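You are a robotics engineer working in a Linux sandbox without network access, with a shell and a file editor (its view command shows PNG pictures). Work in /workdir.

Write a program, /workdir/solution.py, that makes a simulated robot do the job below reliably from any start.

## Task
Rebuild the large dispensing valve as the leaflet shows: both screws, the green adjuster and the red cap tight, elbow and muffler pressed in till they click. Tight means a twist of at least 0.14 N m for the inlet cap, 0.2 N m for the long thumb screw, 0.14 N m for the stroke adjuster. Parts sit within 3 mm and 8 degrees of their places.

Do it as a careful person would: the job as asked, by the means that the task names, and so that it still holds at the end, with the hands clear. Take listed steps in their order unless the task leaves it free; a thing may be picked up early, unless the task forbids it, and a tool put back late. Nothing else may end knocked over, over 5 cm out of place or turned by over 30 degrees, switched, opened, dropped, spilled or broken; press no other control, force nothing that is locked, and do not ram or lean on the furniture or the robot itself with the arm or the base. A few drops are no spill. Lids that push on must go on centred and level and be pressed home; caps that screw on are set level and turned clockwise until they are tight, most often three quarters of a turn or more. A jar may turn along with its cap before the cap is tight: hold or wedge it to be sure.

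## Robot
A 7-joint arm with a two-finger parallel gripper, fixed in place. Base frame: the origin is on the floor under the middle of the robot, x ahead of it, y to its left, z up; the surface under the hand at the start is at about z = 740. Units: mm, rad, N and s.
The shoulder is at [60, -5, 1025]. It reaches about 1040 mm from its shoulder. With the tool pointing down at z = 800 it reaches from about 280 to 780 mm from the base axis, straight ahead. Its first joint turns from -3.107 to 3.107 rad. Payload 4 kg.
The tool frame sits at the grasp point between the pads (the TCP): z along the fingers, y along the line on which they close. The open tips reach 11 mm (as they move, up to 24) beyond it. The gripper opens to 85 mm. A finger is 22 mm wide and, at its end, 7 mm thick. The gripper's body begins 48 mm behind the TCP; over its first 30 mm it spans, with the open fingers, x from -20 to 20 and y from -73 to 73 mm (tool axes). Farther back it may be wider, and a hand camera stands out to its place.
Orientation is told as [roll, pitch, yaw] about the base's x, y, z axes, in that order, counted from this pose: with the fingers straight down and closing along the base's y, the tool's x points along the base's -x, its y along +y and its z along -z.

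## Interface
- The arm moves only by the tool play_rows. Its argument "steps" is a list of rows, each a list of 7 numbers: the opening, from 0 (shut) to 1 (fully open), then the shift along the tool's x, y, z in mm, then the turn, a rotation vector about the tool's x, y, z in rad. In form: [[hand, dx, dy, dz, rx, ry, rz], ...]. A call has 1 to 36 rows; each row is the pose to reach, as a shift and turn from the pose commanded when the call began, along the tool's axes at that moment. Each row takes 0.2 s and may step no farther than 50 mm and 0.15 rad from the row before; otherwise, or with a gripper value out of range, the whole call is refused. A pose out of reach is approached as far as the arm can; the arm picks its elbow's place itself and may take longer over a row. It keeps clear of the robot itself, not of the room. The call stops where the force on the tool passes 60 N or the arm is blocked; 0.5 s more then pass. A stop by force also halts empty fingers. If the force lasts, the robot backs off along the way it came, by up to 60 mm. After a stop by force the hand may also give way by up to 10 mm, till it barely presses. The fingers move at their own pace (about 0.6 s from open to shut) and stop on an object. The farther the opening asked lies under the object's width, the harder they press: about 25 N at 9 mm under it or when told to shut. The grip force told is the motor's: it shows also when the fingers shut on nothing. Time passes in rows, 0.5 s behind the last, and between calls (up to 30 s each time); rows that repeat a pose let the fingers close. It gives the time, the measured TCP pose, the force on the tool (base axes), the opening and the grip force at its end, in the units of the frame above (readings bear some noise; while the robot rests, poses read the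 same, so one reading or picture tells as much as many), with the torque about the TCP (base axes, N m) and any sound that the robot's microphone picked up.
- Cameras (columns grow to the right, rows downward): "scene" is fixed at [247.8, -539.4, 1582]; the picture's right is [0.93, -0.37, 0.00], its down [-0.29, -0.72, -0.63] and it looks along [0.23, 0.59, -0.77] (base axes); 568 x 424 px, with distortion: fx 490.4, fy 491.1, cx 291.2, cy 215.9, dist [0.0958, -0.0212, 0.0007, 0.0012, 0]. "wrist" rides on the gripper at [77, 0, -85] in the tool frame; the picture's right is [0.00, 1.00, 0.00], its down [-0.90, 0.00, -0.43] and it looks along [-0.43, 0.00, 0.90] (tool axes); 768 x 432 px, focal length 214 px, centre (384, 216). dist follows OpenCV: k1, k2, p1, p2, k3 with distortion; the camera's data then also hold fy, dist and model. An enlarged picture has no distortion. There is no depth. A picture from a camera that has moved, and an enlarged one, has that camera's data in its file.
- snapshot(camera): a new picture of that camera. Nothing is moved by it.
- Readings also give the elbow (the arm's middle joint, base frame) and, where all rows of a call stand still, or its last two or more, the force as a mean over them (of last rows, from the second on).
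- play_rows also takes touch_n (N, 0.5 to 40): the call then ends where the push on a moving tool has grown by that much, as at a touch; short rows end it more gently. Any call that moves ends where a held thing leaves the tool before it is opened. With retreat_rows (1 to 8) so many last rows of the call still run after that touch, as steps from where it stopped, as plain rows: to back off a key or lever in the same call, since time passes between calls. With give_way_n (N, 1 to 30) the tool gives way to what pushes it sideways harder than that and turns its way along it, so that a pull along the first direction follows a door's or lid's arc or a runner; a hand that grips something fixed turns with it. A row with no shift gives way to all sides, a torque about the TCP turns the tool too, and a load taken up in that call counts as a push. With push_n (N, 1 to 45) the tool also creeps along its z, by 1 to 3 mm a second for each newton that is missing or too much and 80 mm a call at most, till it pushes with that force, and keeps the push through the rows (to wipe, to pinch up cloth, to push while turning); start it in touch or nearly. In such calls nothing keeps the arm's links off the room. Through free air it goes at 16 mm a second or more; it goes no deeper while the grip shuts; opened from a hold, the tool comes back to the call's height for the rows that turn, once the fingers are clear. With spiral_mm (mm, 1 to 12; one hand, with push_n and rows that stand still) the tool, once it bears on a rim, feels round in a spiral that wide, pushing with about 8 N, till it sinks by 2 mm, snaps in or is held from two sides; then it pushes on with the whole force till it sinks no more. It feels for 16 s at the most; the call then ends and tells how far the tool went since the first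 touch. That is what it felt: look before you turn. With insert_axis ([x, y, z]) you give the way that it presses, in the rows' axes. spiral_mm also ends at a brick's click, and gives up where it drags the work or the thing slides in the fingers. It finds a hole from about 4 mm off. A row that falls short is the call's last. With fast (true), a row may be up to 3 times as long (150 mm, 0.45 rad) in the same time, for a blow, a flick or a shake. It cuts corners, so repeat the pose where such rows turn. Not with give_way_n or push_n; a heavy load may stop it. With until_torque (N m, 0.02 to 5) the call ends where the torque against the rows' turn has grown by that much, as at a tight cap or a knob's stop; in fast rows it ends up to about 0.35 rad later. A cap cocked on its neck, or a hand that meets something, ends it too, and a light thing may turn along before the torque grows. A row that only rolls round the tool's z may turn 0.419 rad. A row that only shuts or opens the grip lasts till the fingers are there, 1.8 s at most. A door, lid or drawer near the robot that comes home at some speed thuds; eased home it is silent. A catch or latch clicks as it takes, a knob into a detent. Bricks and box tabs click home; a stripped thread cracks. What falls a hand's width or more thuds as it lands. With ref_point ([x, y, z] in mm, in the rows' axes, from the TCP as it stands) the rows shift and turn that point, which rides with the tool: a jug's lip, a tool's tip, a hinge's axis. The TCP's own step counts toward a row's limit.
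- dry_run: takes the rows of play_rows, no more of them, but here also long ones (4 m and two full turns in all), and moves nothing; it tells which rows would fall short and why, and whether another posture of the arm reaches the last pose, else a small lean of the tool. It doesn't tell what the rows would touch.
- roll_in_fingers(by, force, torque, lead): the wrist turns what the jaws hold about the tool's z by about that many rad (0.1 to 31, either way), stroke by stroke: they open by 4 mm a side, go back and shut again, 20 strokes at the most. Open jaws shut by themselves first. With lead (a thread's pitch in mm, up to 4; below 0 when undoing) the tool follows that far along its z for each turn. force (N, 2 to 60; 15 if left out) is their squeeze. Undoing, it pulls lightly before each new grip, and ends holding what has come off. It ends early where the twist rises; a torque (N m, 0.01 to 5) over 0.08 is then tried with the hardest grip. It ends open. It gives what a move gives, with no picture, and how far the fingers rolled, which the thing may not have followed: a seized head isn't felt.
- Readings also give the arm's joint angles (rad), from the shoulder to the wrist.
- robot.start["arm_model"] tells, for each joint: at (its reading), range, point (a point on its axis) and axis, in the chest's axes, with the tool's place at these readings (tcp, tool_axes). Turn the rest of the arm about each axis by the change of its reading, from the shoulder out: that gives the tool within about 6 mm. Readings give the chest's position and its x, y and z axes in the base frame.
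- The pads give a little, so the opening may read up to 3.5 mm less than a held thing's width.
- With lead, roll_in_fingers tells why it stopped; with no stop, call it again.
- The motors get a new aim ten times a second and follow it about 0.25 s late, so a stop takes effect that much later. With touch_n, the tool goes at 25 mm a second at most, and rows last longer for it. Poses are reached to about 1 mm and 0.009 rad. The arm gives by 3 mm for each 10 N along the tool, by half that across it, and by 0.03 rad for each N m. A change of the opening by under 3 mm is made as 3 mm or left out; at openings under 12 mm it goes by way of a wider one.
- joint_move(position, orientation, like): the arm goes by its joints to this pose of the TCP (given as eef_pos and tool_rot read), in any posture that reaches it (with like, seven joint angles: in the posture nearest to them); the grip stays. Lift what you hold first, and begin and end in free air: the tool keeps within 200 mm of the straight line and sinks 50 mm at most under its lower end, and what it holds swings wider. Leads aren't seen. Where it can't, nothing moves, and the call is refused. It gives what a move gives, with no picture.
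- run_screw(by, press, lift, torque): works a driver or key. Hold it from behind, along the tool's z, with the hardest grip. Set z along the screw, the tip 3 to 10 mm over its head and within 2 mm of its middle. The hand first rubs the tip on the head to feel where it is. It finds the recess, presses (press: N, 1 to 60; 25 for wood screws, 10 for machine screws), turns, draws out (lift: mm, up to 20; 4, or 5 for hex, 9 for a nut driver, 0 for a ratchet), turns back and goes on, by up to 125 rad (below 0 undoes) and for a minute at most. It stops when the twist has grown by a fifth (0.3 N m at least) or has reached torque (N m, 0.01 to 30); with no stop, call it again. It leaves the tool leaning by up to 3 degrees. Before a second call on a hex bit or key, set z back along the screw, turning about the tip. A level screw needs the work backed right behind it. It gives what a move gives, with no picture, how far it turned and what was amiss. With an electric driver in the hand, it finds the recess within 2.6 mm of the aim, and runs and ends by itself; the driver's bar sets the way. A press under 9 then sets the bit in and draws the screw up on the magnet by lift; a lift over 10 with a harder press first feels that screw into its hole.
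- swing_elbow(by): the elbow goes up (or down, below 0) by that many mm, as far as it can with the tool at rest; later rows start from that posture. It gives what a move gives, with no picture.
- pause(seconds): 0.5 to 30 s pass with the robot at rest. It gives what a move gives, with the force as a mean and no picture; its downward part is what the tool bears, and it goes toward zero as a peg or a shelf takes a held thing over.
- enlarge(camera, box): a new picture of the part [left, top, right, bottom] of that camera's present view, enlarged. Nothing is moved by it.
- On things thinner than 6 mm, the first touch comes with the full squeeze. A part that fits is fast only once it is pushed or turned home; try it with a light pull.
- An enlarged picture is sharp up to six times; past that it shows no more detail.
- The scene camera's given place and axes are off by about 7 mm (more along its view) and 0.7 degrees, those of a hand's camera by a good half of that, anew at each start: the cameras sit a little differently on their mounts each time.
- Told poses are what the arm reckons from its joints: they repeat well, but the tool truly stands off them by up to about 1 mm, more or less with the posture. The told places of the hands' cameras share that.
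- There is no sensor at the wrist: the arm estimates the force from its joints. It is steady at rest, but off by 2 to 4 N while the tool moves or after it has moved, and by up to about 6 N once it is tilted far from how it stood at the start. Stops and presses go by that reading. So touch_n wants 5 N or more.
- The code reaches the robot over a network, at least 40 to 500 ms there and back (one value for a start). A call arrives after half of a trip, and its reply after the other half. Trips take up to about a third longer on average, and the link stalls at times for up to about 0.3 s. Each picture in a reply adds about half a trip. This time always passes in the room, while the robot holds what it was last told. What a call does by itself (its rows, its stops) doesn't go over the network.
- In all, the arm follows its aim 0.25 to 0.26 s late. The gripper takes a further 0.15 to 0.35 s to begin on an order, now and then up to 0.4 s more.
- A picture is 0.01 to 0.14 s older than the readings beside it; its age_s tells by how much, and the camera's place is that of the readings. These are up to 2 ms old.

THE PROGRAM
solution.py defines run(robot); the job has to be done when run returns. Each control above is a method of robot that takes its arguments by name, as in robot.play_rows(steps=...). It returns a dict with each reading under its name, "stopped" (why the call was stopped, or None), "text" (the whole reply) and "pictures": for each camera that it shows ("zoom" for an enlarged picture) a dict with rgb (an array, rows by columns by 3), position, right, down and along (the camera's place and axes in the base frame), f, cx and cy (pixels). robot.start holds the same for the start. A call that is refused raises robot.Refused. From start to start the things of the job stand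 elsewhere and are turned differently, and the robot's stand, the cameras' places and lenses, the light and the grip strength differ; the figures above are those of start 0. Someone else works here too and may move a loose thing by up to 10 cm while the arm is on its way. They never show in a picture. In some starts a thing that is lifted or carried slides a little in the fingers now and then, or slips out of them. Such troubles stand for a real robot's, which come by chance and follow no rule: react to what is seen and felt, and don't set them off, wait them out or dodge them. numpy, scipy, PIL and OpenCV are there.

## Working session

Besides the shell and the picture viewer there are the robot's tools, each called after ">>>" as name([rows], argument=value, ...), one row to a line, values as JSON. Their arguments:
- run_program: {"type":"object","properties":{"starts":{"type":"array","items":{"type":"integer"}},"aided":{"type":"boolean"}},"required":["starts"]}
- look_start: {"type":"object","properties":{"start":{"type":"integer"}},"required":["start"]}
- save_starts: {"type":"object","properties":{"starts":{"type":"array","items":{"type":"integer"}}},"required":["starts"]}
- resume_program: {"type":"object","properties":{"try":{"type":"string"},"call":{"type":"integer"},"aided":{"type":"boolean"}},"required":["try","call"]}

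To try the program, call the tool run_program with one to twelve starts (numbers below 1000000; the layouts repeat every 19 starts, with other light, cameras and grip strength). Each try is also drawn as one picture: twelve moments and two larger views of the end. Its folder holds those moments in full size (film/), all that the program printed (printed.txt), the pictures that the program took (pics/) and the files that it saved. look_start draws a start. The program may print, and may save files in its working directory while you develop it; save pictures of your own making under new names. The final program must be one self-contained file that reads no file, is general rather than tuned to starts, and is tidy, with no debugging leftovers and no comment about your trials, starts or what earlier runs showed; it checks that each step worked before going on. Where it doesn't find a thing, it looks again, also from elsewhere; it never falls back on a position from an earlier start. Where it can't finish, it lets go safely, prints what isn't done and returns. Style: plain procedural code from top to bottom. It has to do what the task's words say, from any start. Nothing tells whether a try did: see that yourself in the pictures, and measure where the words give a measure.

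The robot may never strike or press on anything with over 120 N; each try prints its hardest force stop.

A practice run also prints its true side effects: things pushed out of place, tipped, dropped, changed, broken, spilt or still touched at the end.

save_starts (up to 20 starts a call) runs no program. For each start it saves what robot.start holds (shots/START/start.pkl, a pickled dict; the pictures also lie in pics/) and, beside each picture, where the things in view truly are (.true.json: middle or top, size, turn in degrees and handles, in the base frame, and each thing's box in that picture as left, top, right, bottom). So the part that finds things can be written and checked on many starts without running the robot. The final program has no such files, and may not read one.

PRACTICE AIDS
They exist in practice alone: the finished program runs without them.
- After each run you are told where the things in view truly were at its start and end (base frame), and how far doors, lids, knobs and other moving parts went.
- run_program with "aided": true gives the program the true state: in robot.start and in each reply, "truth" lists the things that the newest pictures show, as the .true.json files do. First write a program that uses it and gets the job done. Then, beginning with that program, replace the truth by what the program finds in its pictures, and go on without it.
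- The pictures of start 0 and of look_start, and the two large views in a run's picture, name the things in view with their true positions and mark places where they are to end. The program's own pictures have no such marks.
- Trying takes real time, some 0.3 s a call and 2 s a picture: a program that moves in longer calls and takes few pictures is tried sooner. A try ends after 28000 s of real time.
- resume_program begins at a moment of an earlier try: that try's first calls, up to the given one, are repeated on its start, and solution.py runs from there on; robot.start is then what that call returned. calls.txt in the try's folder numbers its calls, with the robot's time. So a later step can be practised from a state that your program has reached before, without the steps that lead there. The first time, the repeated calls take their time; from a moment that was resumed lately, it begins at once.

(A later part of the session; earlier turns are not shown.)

View /workdir/v/o.png

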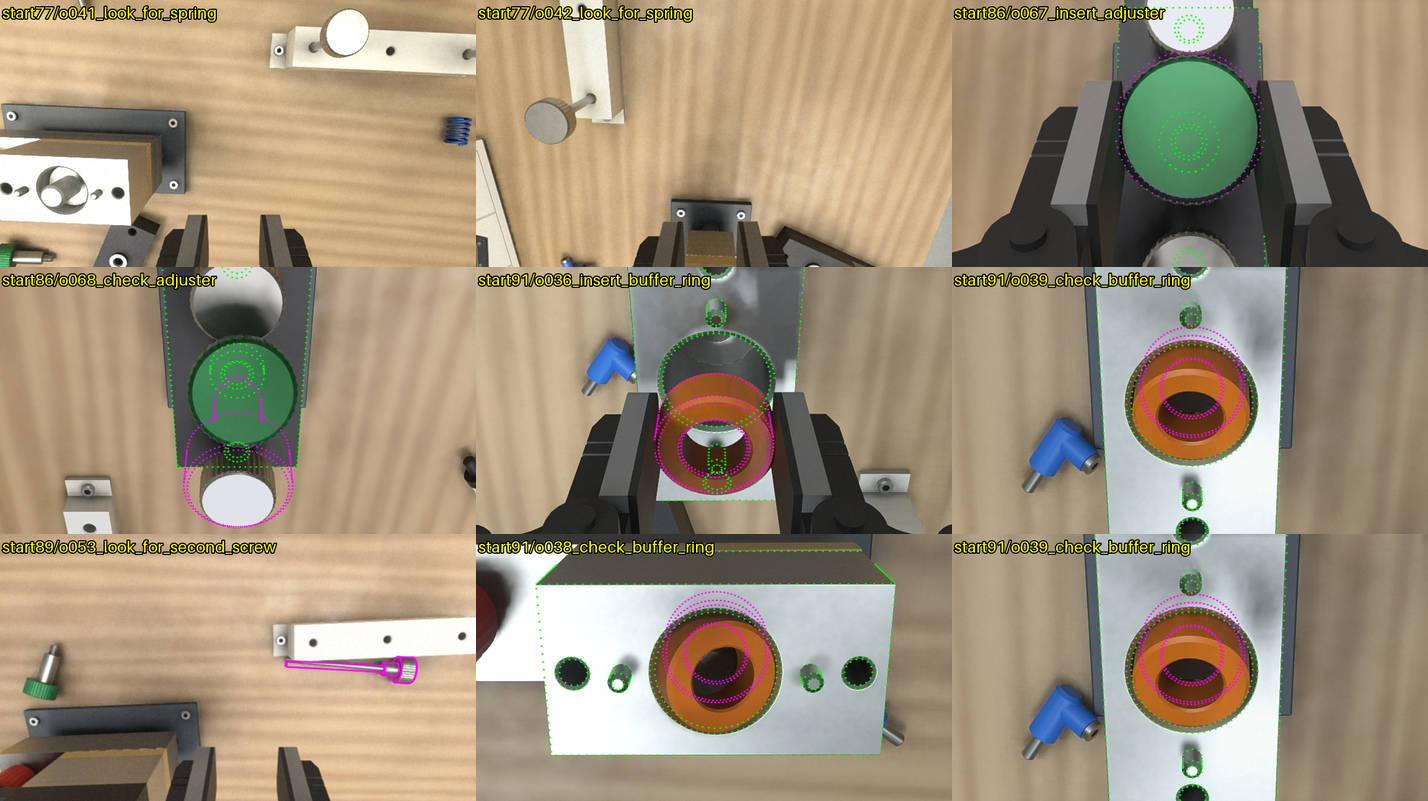

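```bash
cd /workdir; ls; wc -l src/*.py; cat src/a_head.py src/b_shape.py src/c_parts.py
```

```text
col.pkl
dl.py
dv.py
ed.py
lib0.py
lib1.py
m_col.py
m_parts.py
m_valve.py
meas.py
mk.sh
mont.py
ov.py
pics
runs
seeds.pkl
seeds.py
shots
solution.py
src
src_bak1
src_bak2
src_bak3
src_bak4
start0
sv.py
t1.py
t_bl.py
t_cal.py
t_cal2.py
t_cal3.py
t_cal4.py
t_cal5.py
t_cal6.py
t_chain.py
t_cl.py
t_col.py
t_crop.py
t_dbg.py
t_dbg2.py
t_det.py
t_grip.py
t_grip2.py
t_id.py
t_id2.py
t_l15.py
t_mem.py
t_plan.py
t_r.py
t_refit.py
t_remap.py
t_room.py
t_rooms.py
t_scr.py
t_tmp.py
t_tmp2.py
t_true.py
tr.py
tri.py
v
   51 src/a_head.py
  123 src/b_shape.py
  126 src/c_parts.py
  169 src/d_fit.py
  254 src/e_arm.py
  114 src/f_look.py
  358 src/g_find.py
  204 src/h_plan.py
  194 src/i_handle.py
  211 src/j_job.py
   57 src/z_dev.py
 1861 total
"""Rebuilds the large dispensing valve as its leaflet shows.

Lengths are in mm and angles in rad, in the robot's base frame. A pose is a 4 x 4 matrix.
"""
import functools
import math
import re
from types import SimpleNamespace

import cv2
import numpy as np
from scipy import ndimage, optimize, spatial
from scipy.spatial.transform import Rotation

PI = math.pi
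UP = np.array([0.0, 0.0, 1.0])
CORNERS = np.stack(np.meshgrid(*[[-1, 1]] * 3), -1).reshape(-1, 3)
state = SimpleNamespace()


# ---------------------------------------------------------------- poses

def spin(vector):
    return Rotation.from_rotvec(vector).as_matrix()


def pose_of(place=(0, 0, 0), axes=np.eye(3)):
    pose = np.eye(4)
    pose[:3, :3], pose[:3, 3] = axes, place
    return pose


def apply(pose, points):
    return np.asarray(points, float) @ pose[:3, :3].T + pose[:3, 3]


def unapply(pose, points):
    return (np.asarray(points, float) - pose[:3, 3]) @ pose[:3, :3]


def unit(vectors):
    return vectors / (np.linalg.norm(vectors, axis=-1, keepdims=True) + 1e-9)


def wrap(angle):
    return (angle + PI) % (2 * PI) - PI


def heading(vector):
    return math.atan2(vector[1], vector[0])


# ---------------------------------------------------------------- shapes

def turned(colour, *profile, at=(0, 0, 0), axes=np.eye(3)):
    """A solid of revolution; its profile lists (radius, height) from the bottom up."""
    radii, heights = np.array(profile, float).T
    return SimpleNamespace(colour=colour, radii=radii, heights=heights, pose=pose_of(at, axes),
                           half=np.array([radii.max(), radii.max(), np.ptp(heights) / 2]),
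                           middle=np.array([0, 0, (heights[0] + heights[-1]) / 2]),
                           corners=np.vstack([circle(radius, z, 5)[0] for radius, z in profile]))


def block(colour, xs, ys, zs):
    limits = np.array([xs, ys, zs], float)
    return SimpleNamespace(colour=colour, radii=None, pose=pose_of(limits.mean(axis=1)),
                           half=np.ptp(limits, axis=1) / 2, middle=np.zeros(3),
                           corners=CORNERS * np.ptp(limits, axis=1) / 2)


def hole(x, y, z, radius, chamfer=0.0, depth=None, colour=None, facing=1):
    """The mouth of a hole in a face that looks up (or down); colour is what shows inside it."""
    depth = chamfer if depth is None else depth
    rims = [(radius + chamfer, z)] + ([(radius, z - facing * depth)] if chamfer else [])
    return SimpleNamespace(at=np.array([x, y, z], float), rims=rims, colour=colour, facing=facing)


def circle(radius, z, spacing):
    angles = np.linspace(0, 2 * PI, max(10, round(2 * PI * radius / spacing)), endpoint=False)
    cos, sin = np.cos(angles), np.sin(angles)
    return np.c_[radius * cos, radius * sin, 0 * cos + z], np.c_[-sin, cos, 0 * cos]


def line(start, end, spacing):
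    count = max(1, round(np.linalg.norm(end - start) / spacing))
    points = start + (np.arange(count)[:, None] + 0.5) / count * (end - start)
    return points, np.tile(unit(end - start), (count, 1))


def gap_to(solid, points):
    """Distance of points (in the shape's frame) from a solid; below 0 inside it."""
    local = unapply(solid.pose, points)
    if solid.radii is None:
        over = np.abs(local) - solid.half
    else:
        radius = np.interp(local[..., 2], solid.heights + 1e-6 * np.arange(len(solid.heights)), solid.radii)
        over = np.stack([np.hypot(local[..., 0], local[..., 1]) - radius,
                         np.abs(local[..., 2] - solid.middle[2]) - solid.half[2]], -1)
    return np.linalg.norm(np.maximum(over, 0), axis=-1) + np.minimum(over.max(axis=-1), 0)


def skin_of(solid, spacing):
    """Points spread over a solid's surface."""
    if solid.radii is None:
        faces = []
        for axis in range(3):
            ticks = [line(-solid.half[[k]], solid.half[[k]], spacing)[0][:, 0] for k in range(3)]
            ticks[axis] = [-solid.half[axis], solid.half[axis]]
            faces.append(np.stack(np.meshgrid(*ticks), -1).reshape(-1, 3))
    else:
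        corners = np.c_[np.r_[0, solid.radii, 0], np.r_[solid.heights[0], solid.heights, solid.heights[-1]]]
        faces = [circle(radius, z, spacing)[0] for a, b in zip(corners, corners[1:])
                 if np.linalg.norm(b - a) > 1.5 for radius, z in line(a, b, spacing)[0]]
    return apply(solid.pose, np.vstack(faces))


def shape(solids, holes=(), spacing=1.5):
    """A thing's model: its solids, the points along its edges, and coloured points on its skin."""
    edges, lifts, skin, colours = [], [], [], []
    for solid in solids:
        if solid.radii is None:
            own = [line(a, b, spacing) for a in solid.corners for b in solid.corners
                   if (b > a).sum() == 1 == (a != b).sum()]
        else:
            own = [circle(radius, z, spacing) for radius, z in zip(solid.radii, solid.heights)]
        edges += [(apply(solid.pose, points), along @ solid.pose[:3, :3].T) for points, along in own]
        lifts += [0 * points for points, _ in own]
        skin.append(skin_of(solid, 1.6 * spacing))
        colours += [solid.colour] * len(skin[-1])
    skin, colours = np.vstack(skin), np.array(colours, object)
    for mouth in holes:
        for radius, z in mouth.rims:
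            points, along = circle(radius, z, min(spacing, 1.5))
            edges.append((points + mouth.at * [1, 1, 0], along))
            lifts.append(0 * points + UP * (mouth.at[2] - z))
        within = np.linalg.norm((skin - mouth.at) * [1, 1, 20], axis=1) < mouth.rims[0][0] + 0.3
        colours[within] = mouth.colour
    points, along = (np.vstack(column) for column in zip(*edges))
    painted = np.array([colour is not None for colour in colours])
    return SimpleNamespace(solids=solids, holes=holes, spacing=spacing, points=points, along=along,
                           probes=points + np.vstack(lifts), skin=skin[painted], colours=colours[painted],
                           hull=np.vstack([skin, points]))


def in_sight(model, points, eye, holes=()):
    """Which points (in the model's frame) the model doesn't hide from the eye; it may look down some holes."""
    steps = np.array([0.7, 1.5, 2.5, 4, 6, 9, 13, 18, 24, 32, 42, 55, 70, 90, 115])[:, None, None]
    rays = points + steps * unit(eye - points)
    gaps = np.min([gap_to(solid, rays) for solid in model.solids], axis=0)
    for mouth in holes:
        gaps = np.maximum(gaps, mouth.rims[-1][0] - np.linalg.norm((rays - mouth.at)[..., :2], axis=-1))
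    return gaps.min(axis=0) > -0.08


def outline(model, eye):
    """The points and directions of all edges and contours that show from the eye (model's frame)."""
    found, probes = [(model.points, model.along)], [model.probes]
    for solid in model.solids:
        if solid.radii is None:
            continue
        local = unapply(solid.pose, eye)
        for r0, r1, z0, z1 in zip(solid.radii, solid.radii[1:], solid.heights, solid.heights[1:]):
            cos = (r0 + (r1 - r0) * (local[2] - z0) / max(z1 - z0, 1e-6)) / max(np.hypot(*local[:2]), 1e-6)
            if z1 - z0 < 2.5 or abs(cos) > 0.95:
                continue
            for angle in heading(local) + np.array([-1, 1]) * math.acos(cos):
                out = np.array([math.cos(angle), math.sin(angle), 0])
                ends = apply(solid.pose, [r0 * out + z0 * UP, r1 * out + z1 * UP])
                found.append(line(*ends, 0.7 * model.spacing))
                probes.append(found[-1][0])
    points, along = (np.vstack(column) for column in zip(*found))
    shown = in_sight(model, np.vstack(probes), eye)
    return points[shown], along[shown]


# ---------------------------------------------------------------- the things of the job
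# A part's frame has its origin under its foot and z up, as the part sits in the finished valve.
# The valve's frame has its origin in the mouth of the bore, and x towards the inlet.

def ring(colour, radius, height, *holes):
    return shape([turned(colour, (radius - 1, 0), (radius, 1), (radius, height - 1), (radius - 1, height))], holes, 1.0)


def through(height, radius, chamfer, colour=None):
    return hole(0, 0, height, radius, chamfer, colour=colour), hole(0, 0, 0, radius, chamfer, facing=-1)


def pair(x, z, radius, chamfer):
    return [hole(side * x, 0, z, radius, chamfer) for side in (-1, 1)]


def dowels(foot, top):
    return [turned(None, (2.4, foot), (2.4, top - 1), (1.4, top), at=(side * 23, 0, 0)) for side in (-1, 1)]


def rack(height, holes):
    tabs = [block("white", (side * 84 - 6, side * 84 + 6), (-15, 15), (0, 2)) for side in (-1, 1)]
    bolts = [turned(None, (4.2, 2), (4.2, 6), at=(side * 84, 0, 0)) for side in (-1, 1)]
    return shape([block("white", (-78, 78), (-15, 15), (0, height))] + tabs + bolts,
                 [hole(x, 0, height, radius, 0.9) for x, radius in holes], 2.5)


SIDEWAYS = spin([0, PI / 2, 0])
VALVE_HEIGHT, INLET_X, SCREW_X, BLUE_X, RED_X = 72.0, 83.0, 35.0, -70.0, -100.0
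MODELS = {
    "valve": shape(
        [block("dark", (-60, 115.5), (-42, 42), (-72, -65.5)), block("metal", (-42, 100), (-22, 22), (-40, 0)),
         turned("brass", (10.2, 0), (10.2, 17.6), at=(INLET_X, 0, 0))] + dowels(0, 22)
        + [turned(None, (4.2, -65.5), (4.2, -60.5), at=(x, y, 0)) for x in (-49, 104.5) for y in (-31.2, 31.2)],
        [hole(0, 0, 0, 11, 1), hole(INLET_X, 0, 17.6, 8.1)] + pair(SCREW_X, 0, 3.3, 0.75), 2.5),
    "low rack": rack(19, [(-60, 4.2), (0, 3.2), (60, 4.2)]),
    "tall rack": rack(44, [(-62, 3.3), (0, 3.2), (62, 3.3)]),
    "strainer": shape([turned("slate", (6.2, 0), (7.1, 1), (7.1, 24)), turned("brass", (7.2, 24), (7.2, 28))],
                      [hole(0, 0, 28, 4.9, colour="metal")], 1.0),
    "cap": shape([turned("red", (14, 0), (14, 28.8), (12.8, 30))], [hole(0, 0, 0, 10.5, colour="red", facing=-1)], 1.2),
    "seat": ring("slate", 10.5, 18, hole(0, 0, 18, 3.4, 2.9, 3.3, "dark"), hole(0, 0, 0, 3.3, facing=-1)),
    "lantern ring": ring("brass", 10.5, 15, *through(15, 3.4, 1.5)),
    "packing": ring("white", 10.5, 12, *through(12, 3.3, 1.5)),
    "plate": shape([block("tan", (-42, 42), (-22, 22), (0, 12))],
                   [hole(0, 0, 12, 11, 0.9)] + pair(23, 12, 2.8, 0.6) + pair(SCREW_X, 12, 3.4, 0.6), 2.0),
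    "cylinder": shape([block("metal", (-42, 42), (-22, 22), (0, 46))] + dowels(46, 54),
                      [hole(0, 0, 46, 15, 1.1, colour="metal")] + pair(SCREW_X, 46, 3.4, 0.8), 2.0),
    "buffer ring": ring("orange", 14, 12, *through(12, 7.8, 0.5)),
    "piston": shape(
        [turned("metal", (0.6, 0), (2.95, 4.7), (2.95, 56)),
         turned("metal", (13.6, 56), (14.6, 57), (14.6, 59.7), (14.6, 65.3), (14.6, 68), (13.6, 69)),
         turned("metal", (7, 69), (7, 92.8), (5.8, 94))], (), 1.5),
    "spring": shape([turned("blue", (9.85, 1.2), (9.85, 24.8))],
                    [hole(0, 0, 24.8, 7.6), hole(0, 0, 1.2, 7.6, facing=-1)], 1.0),
    "cup": shape([turned("yellow", (12.6, 0), (12.6, 9.9), (11.4, 11))],
                 [hole(0, 0, 0, 10.3, colour="yellow", facing=-1)], 1.0),
    "cover": shape(
        [block("dark", (-42, 42), (-22, 22), (0, 26)), block("dark", (-112, -42), (-22, 22), (0, 12)),
         turned("metal", (8.7, 26), (8.7, 31))]
        + [turned(None, (radius, 12), (radius, 22), at=(x, 0, 0)) for x, radius in ((BLUE_X, 7.5), (RED_X, 8.5))]
        + [turned("blue", (6.7, 24.5), (6.7, 27), at=(BLUE_X, 0, 0)),
           turned("red", (7.7, 24.5), (7.7, 27), at=(RED_X, 0, 0))],
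        [hole(0, 0, 31, 4.1, 1.1), hole(BLUE_X, 0, 27, 2.9, 0.7), hole(RED_X, 0, 27, 3.9, 0.7)]
        + pair(SCREW_X, 26, 3.4, 1.1), 2.0),
    "screw": shape([turned("metal", (2.2, 0), (2.95, 1), (2.95, 93)), turned("metal", (6, 93), (6, 105)),
                    turned("metal", (12.2, 105), (12.2, 118.2), (11.4, 119))], (), 1.5),
    "adjuster": shape([turned("metal", (2.9, 0), (3.85, 1), (3.85, 9.3)), turned("metal", (7.05, 9.3), (7.05, 37.2)),
                       turned("green", (14.1, 37.2), (14.1, 51), (13.1, 52))], (), 1.2),
    "elbow": shape([turned("metal", (2.2, 0), (3, 1), (3, 13)), turned("blue", (6.5, 13), (6.5, 35.8), (5.3, 37)),
                    turned("blue", (5.5, 0), (5.5, 16), at=(0, 0, 30.3), axes=SIDEWAYS),
                    turned("metal", (4.9, 16), (4.9, 18.9), at=(0, 0, 30.3), axes=SIDEWAYS)], (), 1.0),
    "muffler": shape([turned("dark", (3.1, 0), (3.9, 1), (3.9, 13)), turned("dark", (8.85, 13), (8.85, 20)),
                      turned("white", (8.55, 20), (8.55, 45), (6.6, 47))], (), 1.2),
}


def resting(model, axes):
    """The pose in which a thing that is turned so rests on z = 0, with its middle over the origin."""
    points = model.hull @ axes.T
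    return pose_of(-np.r_[(points.min(axis=0) + points.max(axis=0))[:2] / 2, points[:, 2].min()], axes)


def lying(slope=0.0, roll=0.0):
    return spin([0, PI / 2 - slope, 0]) @ spin(roll * UP)


STANDING, OVERTURNED = np.eye(3), spin([0, PI, 0])
WAYS_UP = {"piston": [lying(), lying(-0.29)], "screw": [lying(0.089)], "adjuster": [lying(0.245), OVERTURNED],
           "elbow": [lying(roll=PI / 2), lying(roll=-PI / 2)], "muffler": [lying(), OVERTURNED],
           **dict.fromkeys(["lantern ring", "packing", "buffer ring", "spring"], [STANDING, lying()]),
           **dict.fromkeys(["plate", "cylinder", "cover", "valve", "low rack", "tall rack"], [STANDING])}
RESTS = {kind: [resting(model, axes) for axes in WAYS_UP.get(kind, [STANDING, lying(), OVERTURNED])]
         for kind, model in MODELS.items()}
HOVER, SEATED = 14.0, 4.5


def socket(host, x, seat, mouth, entry=None, turn=0.0, slack=0.0, lead=0.0, torque=0.0):
    """A place on a host, x along it, with the heights (in its frame) of the seated foot, the rim and the way in.

    A thread (with its lead, and the torque that makes it tight) or a catch first holds the foot up by the slack.
    """
    return SimpleNamespace(host=host, pose=pose_of((x, 0, seat), spin(turn * UP)), mouth=mouth, slack=slack,
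                           rise=(mouth if entry is None else entry) - seat + HOVER, lead=lead, torque=torque)


# The parts in the leaflet's order.
SOCKETS = {
    "strainer": socket("valve", INLET_X, 0, 17.6),
    "cap": socket("valve", INLET_X, 5, 0, entry=28, slack=3.5, lead=1.5, torque=0.14),
    "seat": socket("valve", 0, -34, 0),
    "lantern ring": socket("valve", 0, -15.7, 0),
    "packing": socket("valve", 0, -0.5, 0),
    "plate": socket("valve", 0, 0, 0, entry=22),
    "cylinder": socket("plate", 0, 12, 12, entry=22),
    "buffer ring": socket("cylinder", 0, 8, 46),
    "piston": socket("cylinder", 0, -35.5, 46, entry=54),
    "spring": socket("cylinder", 0, 33.5, 46, entry=60),
    "cup": socket("cylinder", 0, 54, 46, entry=61),
    "cover": socket("cylinder", 0, 46, 46, entry=66),
    "first screw": socket("cover", SCREW_X, -66.7, 26, slack=7.2, lead=1.0, torque=0.2),
    "second screw": socket("cover", -SCREW_X, -66.7, 26, slack=7.2, lead=1.0, torque=0.2),
    "adjuster": socket("cover", 0, 21.3, 31, slack=3.7, lead=1.0, torque=0.14),
    "elbow": socket("cover", BLUE_X, 14.2, 27, turn=-PI / 2, slack=1.0),
    "muffler": socket("cover", RED_X, 14.2, 27, slack=1.0),
}
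```

```bash
cd /workdir; cat src/d_fit.py src/e_arm.py src/f_look.py
```

```text
# ---------------------------------------------------------------- fitting shapes to pictures

def project(view, points):
    local = unapply(view.pose, points)
    return local[..., :2] / np.maximum(local[..., 2:], 1.0) * view.f + view.centre


def on_plane(view, pixels, z):
    """Where the rays through pixels meet the level plane at height z."""
    flat = (np.asarray(pixels, float) - view.centre) / view.f
    rays = np.concatenate([flat, np.ones(flat.shape[:-1] + (1,))], -1) @ view.pose[:3, :3].T
    return view.pose[:3, 3] + rays * (z - view.pose[2, 3]) / np.minimum(rays[..., 2:], -1e-3)


def in_frame(view, pixels, margin=3):
    return ((pixels > margin) & (pixels < np.array(view.rgb.shape[1::-1]) - 1 - margin)).all(axis=-1)


def pixels_per_mm(view, point):
    return view.f / unapply(view.pose, point)[2]


def sample(image, pixels):
    flat = pixels.reshape(-1, pixels.shape[-2], 2).astype(np.float32)
    values = cv2.remap(image, flat[..., 0], flat[..., 1], cv2.INTER_LINEAR, borderMode=cv2.BORDER_CONSTANT)
    return values.reshape(pixels.shape[:-1] + image.shape[2:])


def lookup(image, pixels):
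    """The values of a plane picture at the nearest pixels; 0 outside it."""
    columns, rows = np.clip(np.round(pixels).astype(int) + 1, 0, np.array(image.shape[::-1]) + 1).T
    return np.pad(image, 1)[rows, columns]


def edge_field(view, blur):
    """The picture's edges as (cos, sin) of twice their direction, about 1 long on a clear edge."""
    if blur not in view.fields:
        smooth = cv2.GaussianBlur(np.sqrt(view.rgb.astype(np.float32) + 8), (0, 0), blur)
        dx, dy = (cv2.Sobel(smooth, cv2.CV_32F, *order) / 8 for order in ((1, 0), (0, 1)))
        xx, yy, xy = (dx * dx).sum(axis=2), (dy * dy).sum(axis=2), (dx * dy).sum(axis=2)
        floor = max(4 * float(np.median(xx + yy)), (0.16 / blur) ** 2)
        scale = cv2.dilate(xx + yy, np.ones((2 * round(1.2 * blur) + 1,) * 2, np.uint8)) + floor
        view.fields[blur] = SimpleNamespace(smooth=smooth, floor=floor,
                                            turns=np.dstack([xx - yy, 2 * xy]) / scale[..., None])
    return view.fields[blur]


def silhouette(view, solids, pose, margin):
    """The pixels that placed solids cover, with a margin in mm."""
    mask = np.zeros(view.rgb.shape[:2], np.uint8)
    for solid in solids:
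        corners = apply(pose @ solid.pose, solid.corners)
        if unapply(view.pose, corners)[:, 2].min() > 10:
            rim = cv2.convexHull(np.round(project(view, corners)).astype(np.int32))
            cv2.fillConvexPoly(mask, rim, 1)
            cv2.polylines(mask, [rim], True, 1, max(1, round(2 * margin * pixels_per_mm(view, corners.mean(axis=0)))))
    return mask > 0


def uncovered(view, points, covers):
    """Which points none of some placed models hides from the camera."""
    shown = np.ones(len(points), bool)
    for model, pose in covers:
        holes = [mouth for mouth in model.holes if mouth.facing > 0]
        shown[shown] = in_sight(model, unapply(pose, points[shown]), unapply(pose, view.pose[:3, 3]), holes)
        if pose is view.tool and shown.any():
            behind = lookup(silhouette(view, model.solids, pose, 0.3), project(view, points))
            shown &= ~behind | (unapply(pose, points)[:, 2] < 30)
    return shown


def seen_edges(view, model, pose, covers=()):
    """A placed model's visible edge points, their pixels and their normals in the picture."""
    points, along = outline(model, unapply(pose, view.pose[:3, 3]))
    points, along = apply(pose, points), along @ pose[:3, :3].T
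    pixels = project(view, points)
    step = project(view, points + 0.1 * along) - pixels
    keep = (np.linalg.norm(step, axis=1) > 0.03 * pixels_per_mm(view, pose[:3, 3])) & uncovered(view, points, covers)
    return points[keep], pixels[keep], unit(step[keep])[:, ::-1] * [1, -1]


def edge_scores(view, pixels, normals, shifts, blur):
    """How well the edges match the picture, for each shift (in pixels) of them all."""
    moved = pixels + shifts[:, None]
    turns = np.c_[normals[:, 0] ** 2 - normals[:, 1] ** 2, 2 * normals[:, 0] * normals[:, 1]]
    total = (sample(edge_field(view, blur).turns, moved) * turns).sum(axis=(1, 2))
    return total / np.maximum(in_frame(view, moved).sum(axis=1), 0.6 * len(pixels) + 1)


def edge_offsets(view, pixels, normals, reach):
    """How far along each normal the nearest clear edge lies, and how clear it is (0 to 1)."""
    field = edge_field(view, 1.0)
    steps = np.arange(-reach - 1.5, reach + 1.6, 0.5)
    values = sample(field.smooth, pixels[:, None] + steps[:, None] * normals[:, None])
    slope = np.linalg.norm(values[:, 2:] - values[:, :-2], axis=2)
    before, here, after = slope[:, :-2], slope[:, 1:-1], slope[:, 2:]
    clear = here ** 2 / (here ** 2 + field.floor) * (here >= before) * (here > after)
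    best = (clear * here ** 0.3 * np.exp(-(steps[2:-2] / reach) ** 2)).argmax(axis=1)
    before, here, after, clear = (values[np.arange(len(best)), best] for values in (before, here, after, clear))
    offsets = steps[2:-2][best] + 0.25 * (after - before) / np.maximum(2 * here - before - after, 1e-6)
    return offsets * (clear > 0), clear * in_frame(view, pixels, reach + 2)


def edge_equations(view, model, pose, reach, covers=()):
    """For each edge point: its place, its miss in pixels, that miss per mm of motion, and a weight."""
    points, pixels, normals = seen_edges(view, model, pose, covers)
    keep = in_frame(view, pixels)
    if keep.sum() < 8:
        return np.zeros((0, 3)), np.zeros(0), np.zeros((0, 3)), np.zeros(0)
    points, pixels, normals = points[keep], pixels[keep], normals[keep]
    misses, clear = edge_offsets(view, pixels, normals, reach)
    local = unapply(view.pose, points)
    rates = np.c_[normals, -(normals * local[:, :2]).sum(axis=1) / local[:, 2]] * view.f / local[:, 2:]
    return points, misses, rates @ view.pose[:3, :3].T, clear / (1 + (2.5 * misses / reach) ** 2) ** 2


def moved_by(pose, motion, frame):
    """The pose after a shift and a turn (six numbers) along and about a frame's axes."""
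    return frame @ pose_of(motion[:3], spin(motion[3:])) @ np.linalg.inv(frame) @ pose


def refine(views, model, pose, spread, frame=None, reaches=(5, 4, 3, 2, 2), covers=(), prior=None):
    """Fits a pose to the edges; spread tells how far it may stray from the prior, in the frame's axes.

    Returns the pose and the share of the model's edges that the pictures bear out.
    """
    frame = pose_of(pose[:3, 3]) if frame is None else frame
    prior = pose if prior is None else prior
    stiffness = np.diag(np.array(spread, float) ** -2)
    for reach in reaches:
        stray = np.linalg.inv(frame) @ pose @ np.linalg.inv(prior) @ frame
        matrix = stiffness.copy()
        pull = -stiffness @ np.r_[stray[:3, 3], Rotation.from_matrix(stray[:3, :3]).as_rotvec()]
        matches = [np.zeros(1)]
        for view in views:
            points, misses, rates, weights = edge_equations(view, model, pose, reach, covers)
            rates = rates @ frame[:3, :3]
            rows = np.c_[rates, np.cross(unapply(frame, points), rates)]
            matrix += 0.3 * (rows.T * weights) @ rows
            pull += 0.3 * (rows.T * weights) @ misses
            matches.append(np.sqrt(weights))
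        pose = moved_by(pose, np.linalg.solve(matrix, pull), frame)
    return pose, float(np.concatenate(matches).mean())


def grid_shifts(reach, step):
    ticks = np.arange(-round(reach / step), round(reach / step) + 1) * step
    shifts = np.stack(np.meshgrid(ticks, ticks), -1).reshape(-1, 2)
    return shifts[np.hypot(*shifts.T) <= reach + 0.5 * step]


def search(view, model, poses, reach, covers=(), across=np.eye(3)[:2]):
    """The best of some poses, each tried all over a disc (radius reach, spanned by across)."""
    scale = pixels_per_mm(view, poses[0][:3, 3])
    blur = float(np.clip(round(reach * scale / 25), 1, 3))
    shifts = grid_shifts(reach, max(1.2 * blur / scale, reach / 24)) @ across
    best, best_score = poses[0], -1.0
    for pose in poses:
        points, pixels, normals = seen_edges(view, model, pose, covers)
        if len(points) < 8:
            continue
        middle, some = points.mean(axis=0), slice(None, None, 1 + len(points) // 260)
        in_picture = project(view, middle + shifts) - project(view, middle)
        scores = edge_scores(view, pixels[some], normals[some], in_picture, blur)
        if scores.max() > best_score:
            best, best_score = pose_of(shifts[scores.argmax()]) @ pose, float(scores.max())
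    return best, best_score



# ---------------------------------------------------------------- the arm and what it may hit

TABLE, LOOKOUT, LOOSE_HEIGHT = 740.0, 1035.0, 62.0
SHOULDER = np.array([60.0, 0.0, 1025.0])
UPPER_ARM, FOREARM, WRIST = 420.8, 314.4, 310.0
NEAREST, FARTHEST = 250.0, 727.0
FULLY_OPEN = 85.3
DOWN = np.diag([-1.0, 1.0, -1.0])


class Unfinished(Exception):
    """Raised where the job can't be taken any further."""


def tool_pose(place, yaw, tilt=0.0):
    """The fingers close along a level line; a tilt above 0 points them towards the camera's side."""
    return pose_of(place, spin(yaw * UP) @ spin([0, tilt, 0]) @ DOWN)


HOME = tool_pose((400, 0, 1100), PI)


def yaw_of(tool):
    return heading(tool[:3, 1]) - PI / 2


def tilt_of(tool):
    return math.atan2(tool[2, 0], -tool[2, 2])


def bearing(place):
    return heading(np.asarray(place)[:2] - SHOULDER[:2])


def roll_of(tool):
    """The yaw as the arm feels it: its last joint is at its limits near 0 and a full turn."""
    return (yaw_of(tool) - bearing(tool[:3, 3])) % (2 * PI)


def raised(pose, height):
    return pose_of(height * UP) @ pose


def turned_about(pose, place, angle):
    return moved_by(pose, np.r_[0, 0, 0, angle * UP], pose_of(place))


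def apart(one, other):
    """The distance and the angle between two poses."""
    return (float(np.linalg.norm(one[:3, 3] - other[:3, 3])),
            float(Rotation.from_matrix(one[:3, :3].T @ other[:3, :3]).magnitude()))


def tool_now():
    return pose_of(state.reply["eef_pos"], Rotation.from_euler("xyz", state.reply["tool_rot"]).as_matrix() @ DOWN)


def wrist_of(tool):
    return tool[:3, 3] - WRIST * tool[:3, 2] - SHOULDER


def reachable(tool):
    """Whether the arm gets there with its elbow up and its wrist's joints well inside their ranges."""
    wrist = wrist_of(tool)
    span = np.linalg.norm(wrist)
    if not NEAREST - 1 < span < FARTHEST + 1:
        return False
    across = unit(np.cross(UP, wrist))
    forearm = spin(across * math.acos((FOREARM ** 2 + span ** 2 - UPPER_ARM ** 2) / (2 * FOREARM * span))) @ wrist / span
    hinge = unit(np.cross(forearm, tool[:3, 2]))
    return bool(forearm @ tool[:3, 2] > math.cos(1.9) and hinge @ across > -0.1 and hinge @ tool[:3, 1] < 0.9
                and math.cos(roll_of(tool)) < 0.9)


def within_reach(tool):
    """The pose, drawn towards the shoulder or pushed away from it, and then straightened, as far as the arm needs."""
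    for share in np.linspace(0, 1, 11):
        eased = between(tool, tool_pose(tool[:3, 3], yaw_of(tool)), share) if share else tool
        wrist = wrist_of(eased)
        level = np.linalg.norm(wrist[:2])
        limits = np.sqrt(np.maximum(np.array([NEAREST, FARTHEST]) ** 2 - wrist[2] ** 2, 0))
        eased = pose_of(np.r_[wrist[:2] * (np.clip(level, *limits) / level - 1), 0]) @ eased
        if reachable(eased):
            break
    return eased


def tip_reach(width):
    """How far the fingertips reach beyond the TCP at an opening."""
    return math.sqrt(57.5 ** 2 - (width / 2 - 5.7) ** 2) - 33.0


def link(half_width, thickness, start, end):
    """A bar of the gripper between two points (y, z) of the tool's frame."""
    bar = block(None, (-half_width, half_width), (-thickness / 2, thickness / 2), (0, math.dist(start, end)))
    bar.pose = pose_of((0, *start), spin([math.atan2(start[0] - end[0], end[1] - start[1]), 0, 0])) @ bar.pose
    return bar


@functools.lru_cache(maxsize=256)
def fingers(width):
    """The pads and their linkage at an opening."""
    half, tip = width / 2, tip_reach(width)
    swing = 0.57 - math.asin((half - 5.7) / 57.5)
    knuckle = (30.6 + 31.8 * math.cos(swing), -86.5 + 31.8 * math.sin(swing))
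    bars = [(11, 7.5, (half + 3.75, tip), (half + 3.75, tip - 37.5)), (13.5, 9, (half + 5, tip - 19), (half + 28, tip - 52)),
            (20, 12, (half + 7.5, tip - 40), (13, -77)), (13.5, 14, (half + 24, tip - 48), knuckle)]
    return SimpleNamespace(holes=(), solids=[link(x, thickness, *np.multiply(ends, (side, 1)))
                                             for side in (-1, 1) for x, thickness, *ends in bars])


OPEN_PADS = shape([block(None, (-11.4, 11.4), sorted((43.1 * side, 49 * side)), (-26.2, 11.15)) for side in (-1, 1)])
HAND_BODY = [block(None, (-16, 16), (-62, 62), (-100, -64)), block(None, (-43, 43), (-43, 43), (-140, -63)),
             block(None, (-62, -30), (-30, 30), (-115, -68)), block(None, (40, 104), (-24, 24), (-125, -66)),
             block(None, (-48, 80), (-48, 48), (-190, -135)), turned(None, (52, -370), (52, -135))]


def lowest(solids, pose):
    return min(apply(pose @ solid.pose, solid.corners)[:, 2].min() for solid in solids)


def obstacles(*without):
    """Points all over the things in the room, but for those named."""
    return np.vstack([state.clutter] + [apply(thing.pose, thing.model.hull[::2])
                                        for name, thing in state.things.items() if name not in without])


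def room_round(solids, pose, points):
    """The least gap between placed solids and the points, up to 25 mm."""
    corners = np.vstack([apply(pose @ solid.pose, solid.corners) for solid in solids])
    near = points[((points > corners.min(axis=0) - 25) & (points < corners.max(axis=0) + 25)).all(axis=1)]
    return float(min(gap_to(solid, unapply(pose, near)).min(initial=25) for solid in solids))


def hand_room(tool, width, points):
    """The room round the hand at a pose; its body is to keep farther off than its fingers."""
    if lowest(HAND_BODY, tool) < TABLE + 6:
        return -1.0
    return min(room_round(fingers(width).solids, tool, points), room_round(HAND_BODY, tool, points) - 5)


def order(control, **arguments):
    """Calls one of the robot's controls, and keeps its reply and whether it heard a catch take."""
    state.reply = getattr(state.robot, control)(**arguments)
    state.clicked = state.clicked or "snap" in (state.reply.get("heard") or "")
    state.aim = tool_now()


def play(poses, **options):
    """Takes the tool through the poses, a row each; tells whether it went all the way."""
    for first in range(0, len(poses), 20):
        steps = np.linalg.inv(state.aim) @ np.array(poses[first:first + 20])
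        rows = np.c_[np.full(len(steps), state.opening / FULLY_OPEN), steps[:, :3, 3],
                     Rotation.from_matrix(steps[:, :3, :3]).as_rotvec()]
        order("play_rows", steps=rows.tolist(), **options)
        last = poses[first + len(steps) - 1]
        off, askew = apart(last, tool_now())
        if state.reply["stopped"] or off > 6 or askew > 0.04:
            return False
        state.aim = last
    return True


def between(one, other, share):
    turn = Rotation.from_matrix(one[:3, :3].T @ other[:3, :3]).as_rotvec()
    return pose_of(one[:3, 3] + share * (other[:3, 3] - one[:3, 3]), one[:3, :3] @ spin(share * turn))


def straight(one, other, step):
    distance, angle = apart(one, other)
    count = max(1, math.ceil(max(distance / step, angle / 0.12)))
    return [between(one, other, (k + 1) / count) for k in range(count)]


def glide(goal, step=20.0, **options):
    """Moves in a straight line, by at most that many mm a row."""
    return play(straight(state.aim, goal, step) + [goal], **options)


def arc(start, goal, height):
    """Poses that lead up to a height, round the shoulder and down to the goal, keeping the last joint in range."""
    ends = np.array([[np.linalg.norm(tool[:2, 3] - SHOULDER[:2]), bearing(tool[:3, 3]), roll_of(tool)]
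                     for tool in (start, goal)])
    ends[0][2] += 2 * PI * round((state.reply["joint angles"][6] + PI - ends[0][2]) / (2 * PI))
    leans = [pose_of(axes=spin(-yaw_of(tool) * UP) @ tool[:3, :3]) for tool in (start, goal)]
    marks = [raised(start, rise) for rise in np.linspace(0, height - start[2, 3], 5)]
    for share in np.linspace(0, 1, 25):
        radius, angle, roll = ends[0] + share * (ends[1] - ends[0])
        place = [SHOULDER[0] + radius * math.cos(angle), radius * math.sin(angle), height]
        marks.append(pose_of(place, spin((angle + roll) * UP)) @ between(*leans, share))
    marks += [raised(goal, rise) for rise in np.linspace(height - goal[2, 3], 0, 5)]
    marks = [start] + [within_reach(mark) for mark in marks[1:-1]] + [goal]
    lengths = np.cumsum([0] + [max(np.divide(apart(a, b), (40, 0.12))) + 1e-6 for a, b in zip(marks, marks[1:])])
    places = np.interp(np.linspace(0, lengths[-1], math.ceil(lengths[-1]) + 1)[1:-1], lengths, np.arange(len(marks)))
    return [between(marks[int(place)], marks[int(place) + 1], place % 1) for place in places] + [goal]


def route(goal):
    """The lowest arc to a pose that keeps the hand and its load clear, or else the roomiest."""
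    points = obstacles(state.held)
    load = state.things[state.held].model.solids if state.held else None

    def room(tool):
        gap = hand_room(tool, max(state.opening, state.reply["gripper_width"]), points)
        return min(gap, room_round(load, tool @ state.grip, points)) if load else gap

    least_height = max(state.aim[2, 3], goal[2, 3])
    if np.linalg.norm(goal[:2, 3] - state.aim[:2, 3]) > 30 or apart(state.aim, goal)[1] > 0.3:
        hanging = max(tool[2, 3] - lowest(load, tool @ state.grip) for tool in (state.aim, goal)) if load else 0
        least_height = max(least_height, TABLE + LOOSE_HEIGHT + max(hanging, 30))
    wanted = min(15.0, room(state.aim) - 1, room(goal) - 1)
    best, best_room = None, -np.inf
    for rise in (0, 20, 40, 60, 90, 120, 160, 210, 270):
        poses = arc(state.aim, goal, least_height + rise)
        least = min(room(tool) for tool in straight(state.aim, poses[0], 20) + poses)
        if least > best_room + 1 or least >= wanted:
            best, best_room = poses, least
        if least >= wanted:
            break
    if best_room < wanted: note("tight travel", best_room, wanted)
    return best + [goal]


def travel(goal):
    """Goes to a pose, by way of home where the arm's posture keeps it from there; tells whether it got there."""
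    arrived = play(route(goal))
    if not arrived: note("travel cut", state.reply["stopped"], apart(goal, tool_now()), np.array(state.reply["joint angles"]), goal, state.reply["text"])
    if not arrived and not state.reply["stopped"]:
        play(route(within_reach(raised(state.aim, max(0.0, HOME[2, 3] - state.aim[2, 3])))))
        unwind()
        arrived = play(route(goal))
        if not arrived: note("travel cut again", state.reply["stopped"], apart(goal, tool_now()), np.array(state.reply["joint angles"]), goal, state.reply["text"])
    state.aim = between(state.aim, tool_now(), 0.5)
    return arrived


def unwind():
    """Goes home by the joints, into the posture that has the elbow up and the wrist's joints mid-range."""
    try:
        order("joint_move", position=HOME[:3, 3].tolist(), orientation=[0, 0, PI], like=[0, 0.1, 0, 1.5, 0, 1.5, 0])
        note("unwound", np.array(state.reply["joint angles"]), state.aim, state.reply["stopped"])
    except state.robot.Refused as reason:
        note("REFUSED", reason)


def set_opening(width):
    state.opening = float(np.clip(width, 0, FULLY_OPEN))
    play([state.aim])


def force_now():
    return np.array(state.reply["contact_force"])


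# ---------------------------------------------------------------- taking pictures

def look(points, margin=10.0):
    """A picture from the hand, enlarged to hold the points and a margin (in mm) round them."""
    wide = SimpleNamespace(pose=tool_now() @ state.camera, f=state.focal, centre=state.frame / 2)
    pixels = project(wide, points)
    spans = np.ptp(pixels, axis=0) + 2 * margin * abs(pixels_per_mm(wide, np.mean(points, axis=0)))
    half = np.clip(max(spans / state.frame), 1 / 6, 1) * state.frame / 2
    middle = np.clip((pixels.min(axis=0) + pixels.max(axis=0)) / 2, half, state.frame - half)
    return enlarged(middle, half)


def told_camera(picture):
    """The camera's pose as a picture tells it, less the height by which it tops what the tool's readings imply."""
    axes = Rotation.from_matrix(np.transpose([picture["right"], picture["down"], picture["along"]])).as_matrix()
    return pose_of(picture["position"] - 1.1 * UP, axes)


def enlarged(middle, half):
    reply = state.robot.enlarge(camera="wrist", box=np.r_[middle - half, middle + half].tolist())
    picture = reply["pictures"]["zoom"]
    tool = told_camera(picture) @ np.linalg.inv(state.mount)
    return SimpleNamespace(rgb=picture["rgb"], f=picture["f"], centre=np.array([picture["cx"], picture["cy"]]) - 0.5,
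                           tool=tool, pose=tool @ state.camera, fields={}, maps=None,
                           truth=reply.get("truth"),
                           covers=[(fingers(state.reply["gripper_width"]), tool)])


def viewpoint(target, yaw, slant, distance):
    """The tool's pose that shows a point from a distance, along a ray that slants from upright."""
    tool = tool_pose((0, 0, 0), yaw, 0.36 - slant)
    ray = tool[:3, :3] @ [-math.sin(0.36), 0, math.cos(0.36)]
    return pose_of(target - distance * ray - apply(tool, state.camera[:3, 3])) @ tool


def look_from(points, yaw, slant, distance, margin):
    """Takes the camera to a viewpoint, farther off where the hand lacks room, and gives a picture of the points."""
    middle, others = (points.min(axis=0) + points.max(axis=0)) / 2, obstacles()
    for farther in range(0, 400, 25):
        tool = viewpoint(middle, yaw, slant, distance)
        tool = within_reach(raised(tool, farther))
        if hand_room(tool, state.opening, others) > 15:
            break
    travel(tool)
    return look(points, margin)


def sighting(view, model, pose, covers=()):
    """A model's edge points (in its frame) with the pixels that show them, after a free fit to a picture."""
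    for _ in range(2):
        pose, match = refine([view], model, pose, (4, 4, 6, 0.015, 0.015, 0.015), None, (4, 3, 2, 2), covers)
    points, pixels, normals = seen_edges(view, model, pose, covers)
    offsets, clear = edge_offsets(view, pixels, normals, 2)
    weights = clear / (1 + (1.25 * offsets) ** 2) ** 2
    return SimpleNamespace(view=view, match=match, points=unapply(pose, points), normals=normals,
                           pixels=pixels + offsets[:, None] * normals,
                           weights=np.sqrt(weights / (weights.sum() + 1e-9)) / pixels_per_mm(view, pose[:3, 3]))


def misses_in(sight, pose):
    """How far a sighting's points miss their edges, with the model at a pose and the camera as it is now reckoned."""
    sight.view.pose = sight.view.tool @ state.camera
    return ((project(sight.view, apply(pose, sight.points)) - sight.pixels) * sight.normals).sum(axis=1) * sight.weights


def calibrate(valve, wides):
    """Finds the valve's place, and the camera's on the hand, from all round the valve and from the open fingers."""
    views, of_valve, of_pads, rough = [], [], [], valve.pose
    for quarters, slant, distance in ((1, 0.6, 300), (1, 0.1, 180), (2, 0.1, 330), (2, 0.55, 210), (3, 0.6, 300), (3, 0.1, 180)):
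        view = look_from(hull_of(valve), quarters * PI / 2, slant, distance, 10)
        ray = unit(rough[:3, 3] - view.pose[:3, 3])
        pose = search(view, valve.model, [pose_of(depth * ray) @ rough for depth in range(-15, 16, 3)], 18, view.covers)[0]
        of_valve.append(sighting(view, valve.model, pose, view.covers))
        views.append(view)

    def misfit(x):
        state.camera = state.mount @ pose_of(x[:3], spin(x[3:6]))
        valve.pose = turned_about(pose_of(x[6:9]) @ rough, rough[:3, 3], x[9])
        return np.concatenate([x / [4, 4, 8, 0.01, 0.01, 0.01, 20, 20, 0.2, 0.1]]
                              + [4.5 * misses_in(sight, valve.pose) for sight in of_valve if sight.match > 0.4]
                              + [5 * misses_in(sight, sight.view.tool) for sight in of_pads if sight.match > 0.4])

    def settle():
        misfit(optimize.least_squares(misfit, np.zeros(10), x_scale="jac").x)
        note("mount", np.linalg.inv(state.mount) @ state.camera, "valve", valve.pose, np.array([s.match for s in of_valve]), np.array([np.linalg.norm(misses_in(s, valve.pose)) for s in of_valve] + [np.linalg.norm(misses_in(s, s.view.tool)) for s in of_pads[:2]]))
        for view in views + wides:
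            view.pose = view.tool @ state.camera

    settle()
    of_valve = [sighting(view, valve.model, valve.pose, view.covers) for view in views]
    of_pads = [sighting(view, OPEN_PADS, view.tool) for view in wides]
    settle()
    for view in views: shot(view, "cal", (valve.model, valve.pose))
    return sum(sight.match > 0.4 for sight in of_valve) >= 4


def survey(shift):
    """Enlarged pictures that cover the table in reach, and a wide one from each of their places.

    A shift of 1 or -1 moves the pictures' borders and shows everything under another angle.
    """
    tiles, wides = [], []
    columns = [-310, 20, 350][::1 if state.aim[1, 3] < 0 else -1]
    for x in (310, 480, 650, 820):
        for y in columns:
            middle = np.array([x + 35 * shift, y + 45 * shift, TABLE])
            tool = viewpoint(middle, PI + 0.15 * shift, (690 - x) / 1100 + 0.25 * shift, 400)
            travel(within_reach(raised(tool, max(0.0, LOOKOUT - tool[2, 3]))))
            tiles.append(look(middle + CORNERS * [125, 225, 0], 0))
            wides.append(enlarged(state.frame / 2, state.frame / 2))
        columns.reverse()
    return tiles, wides
```

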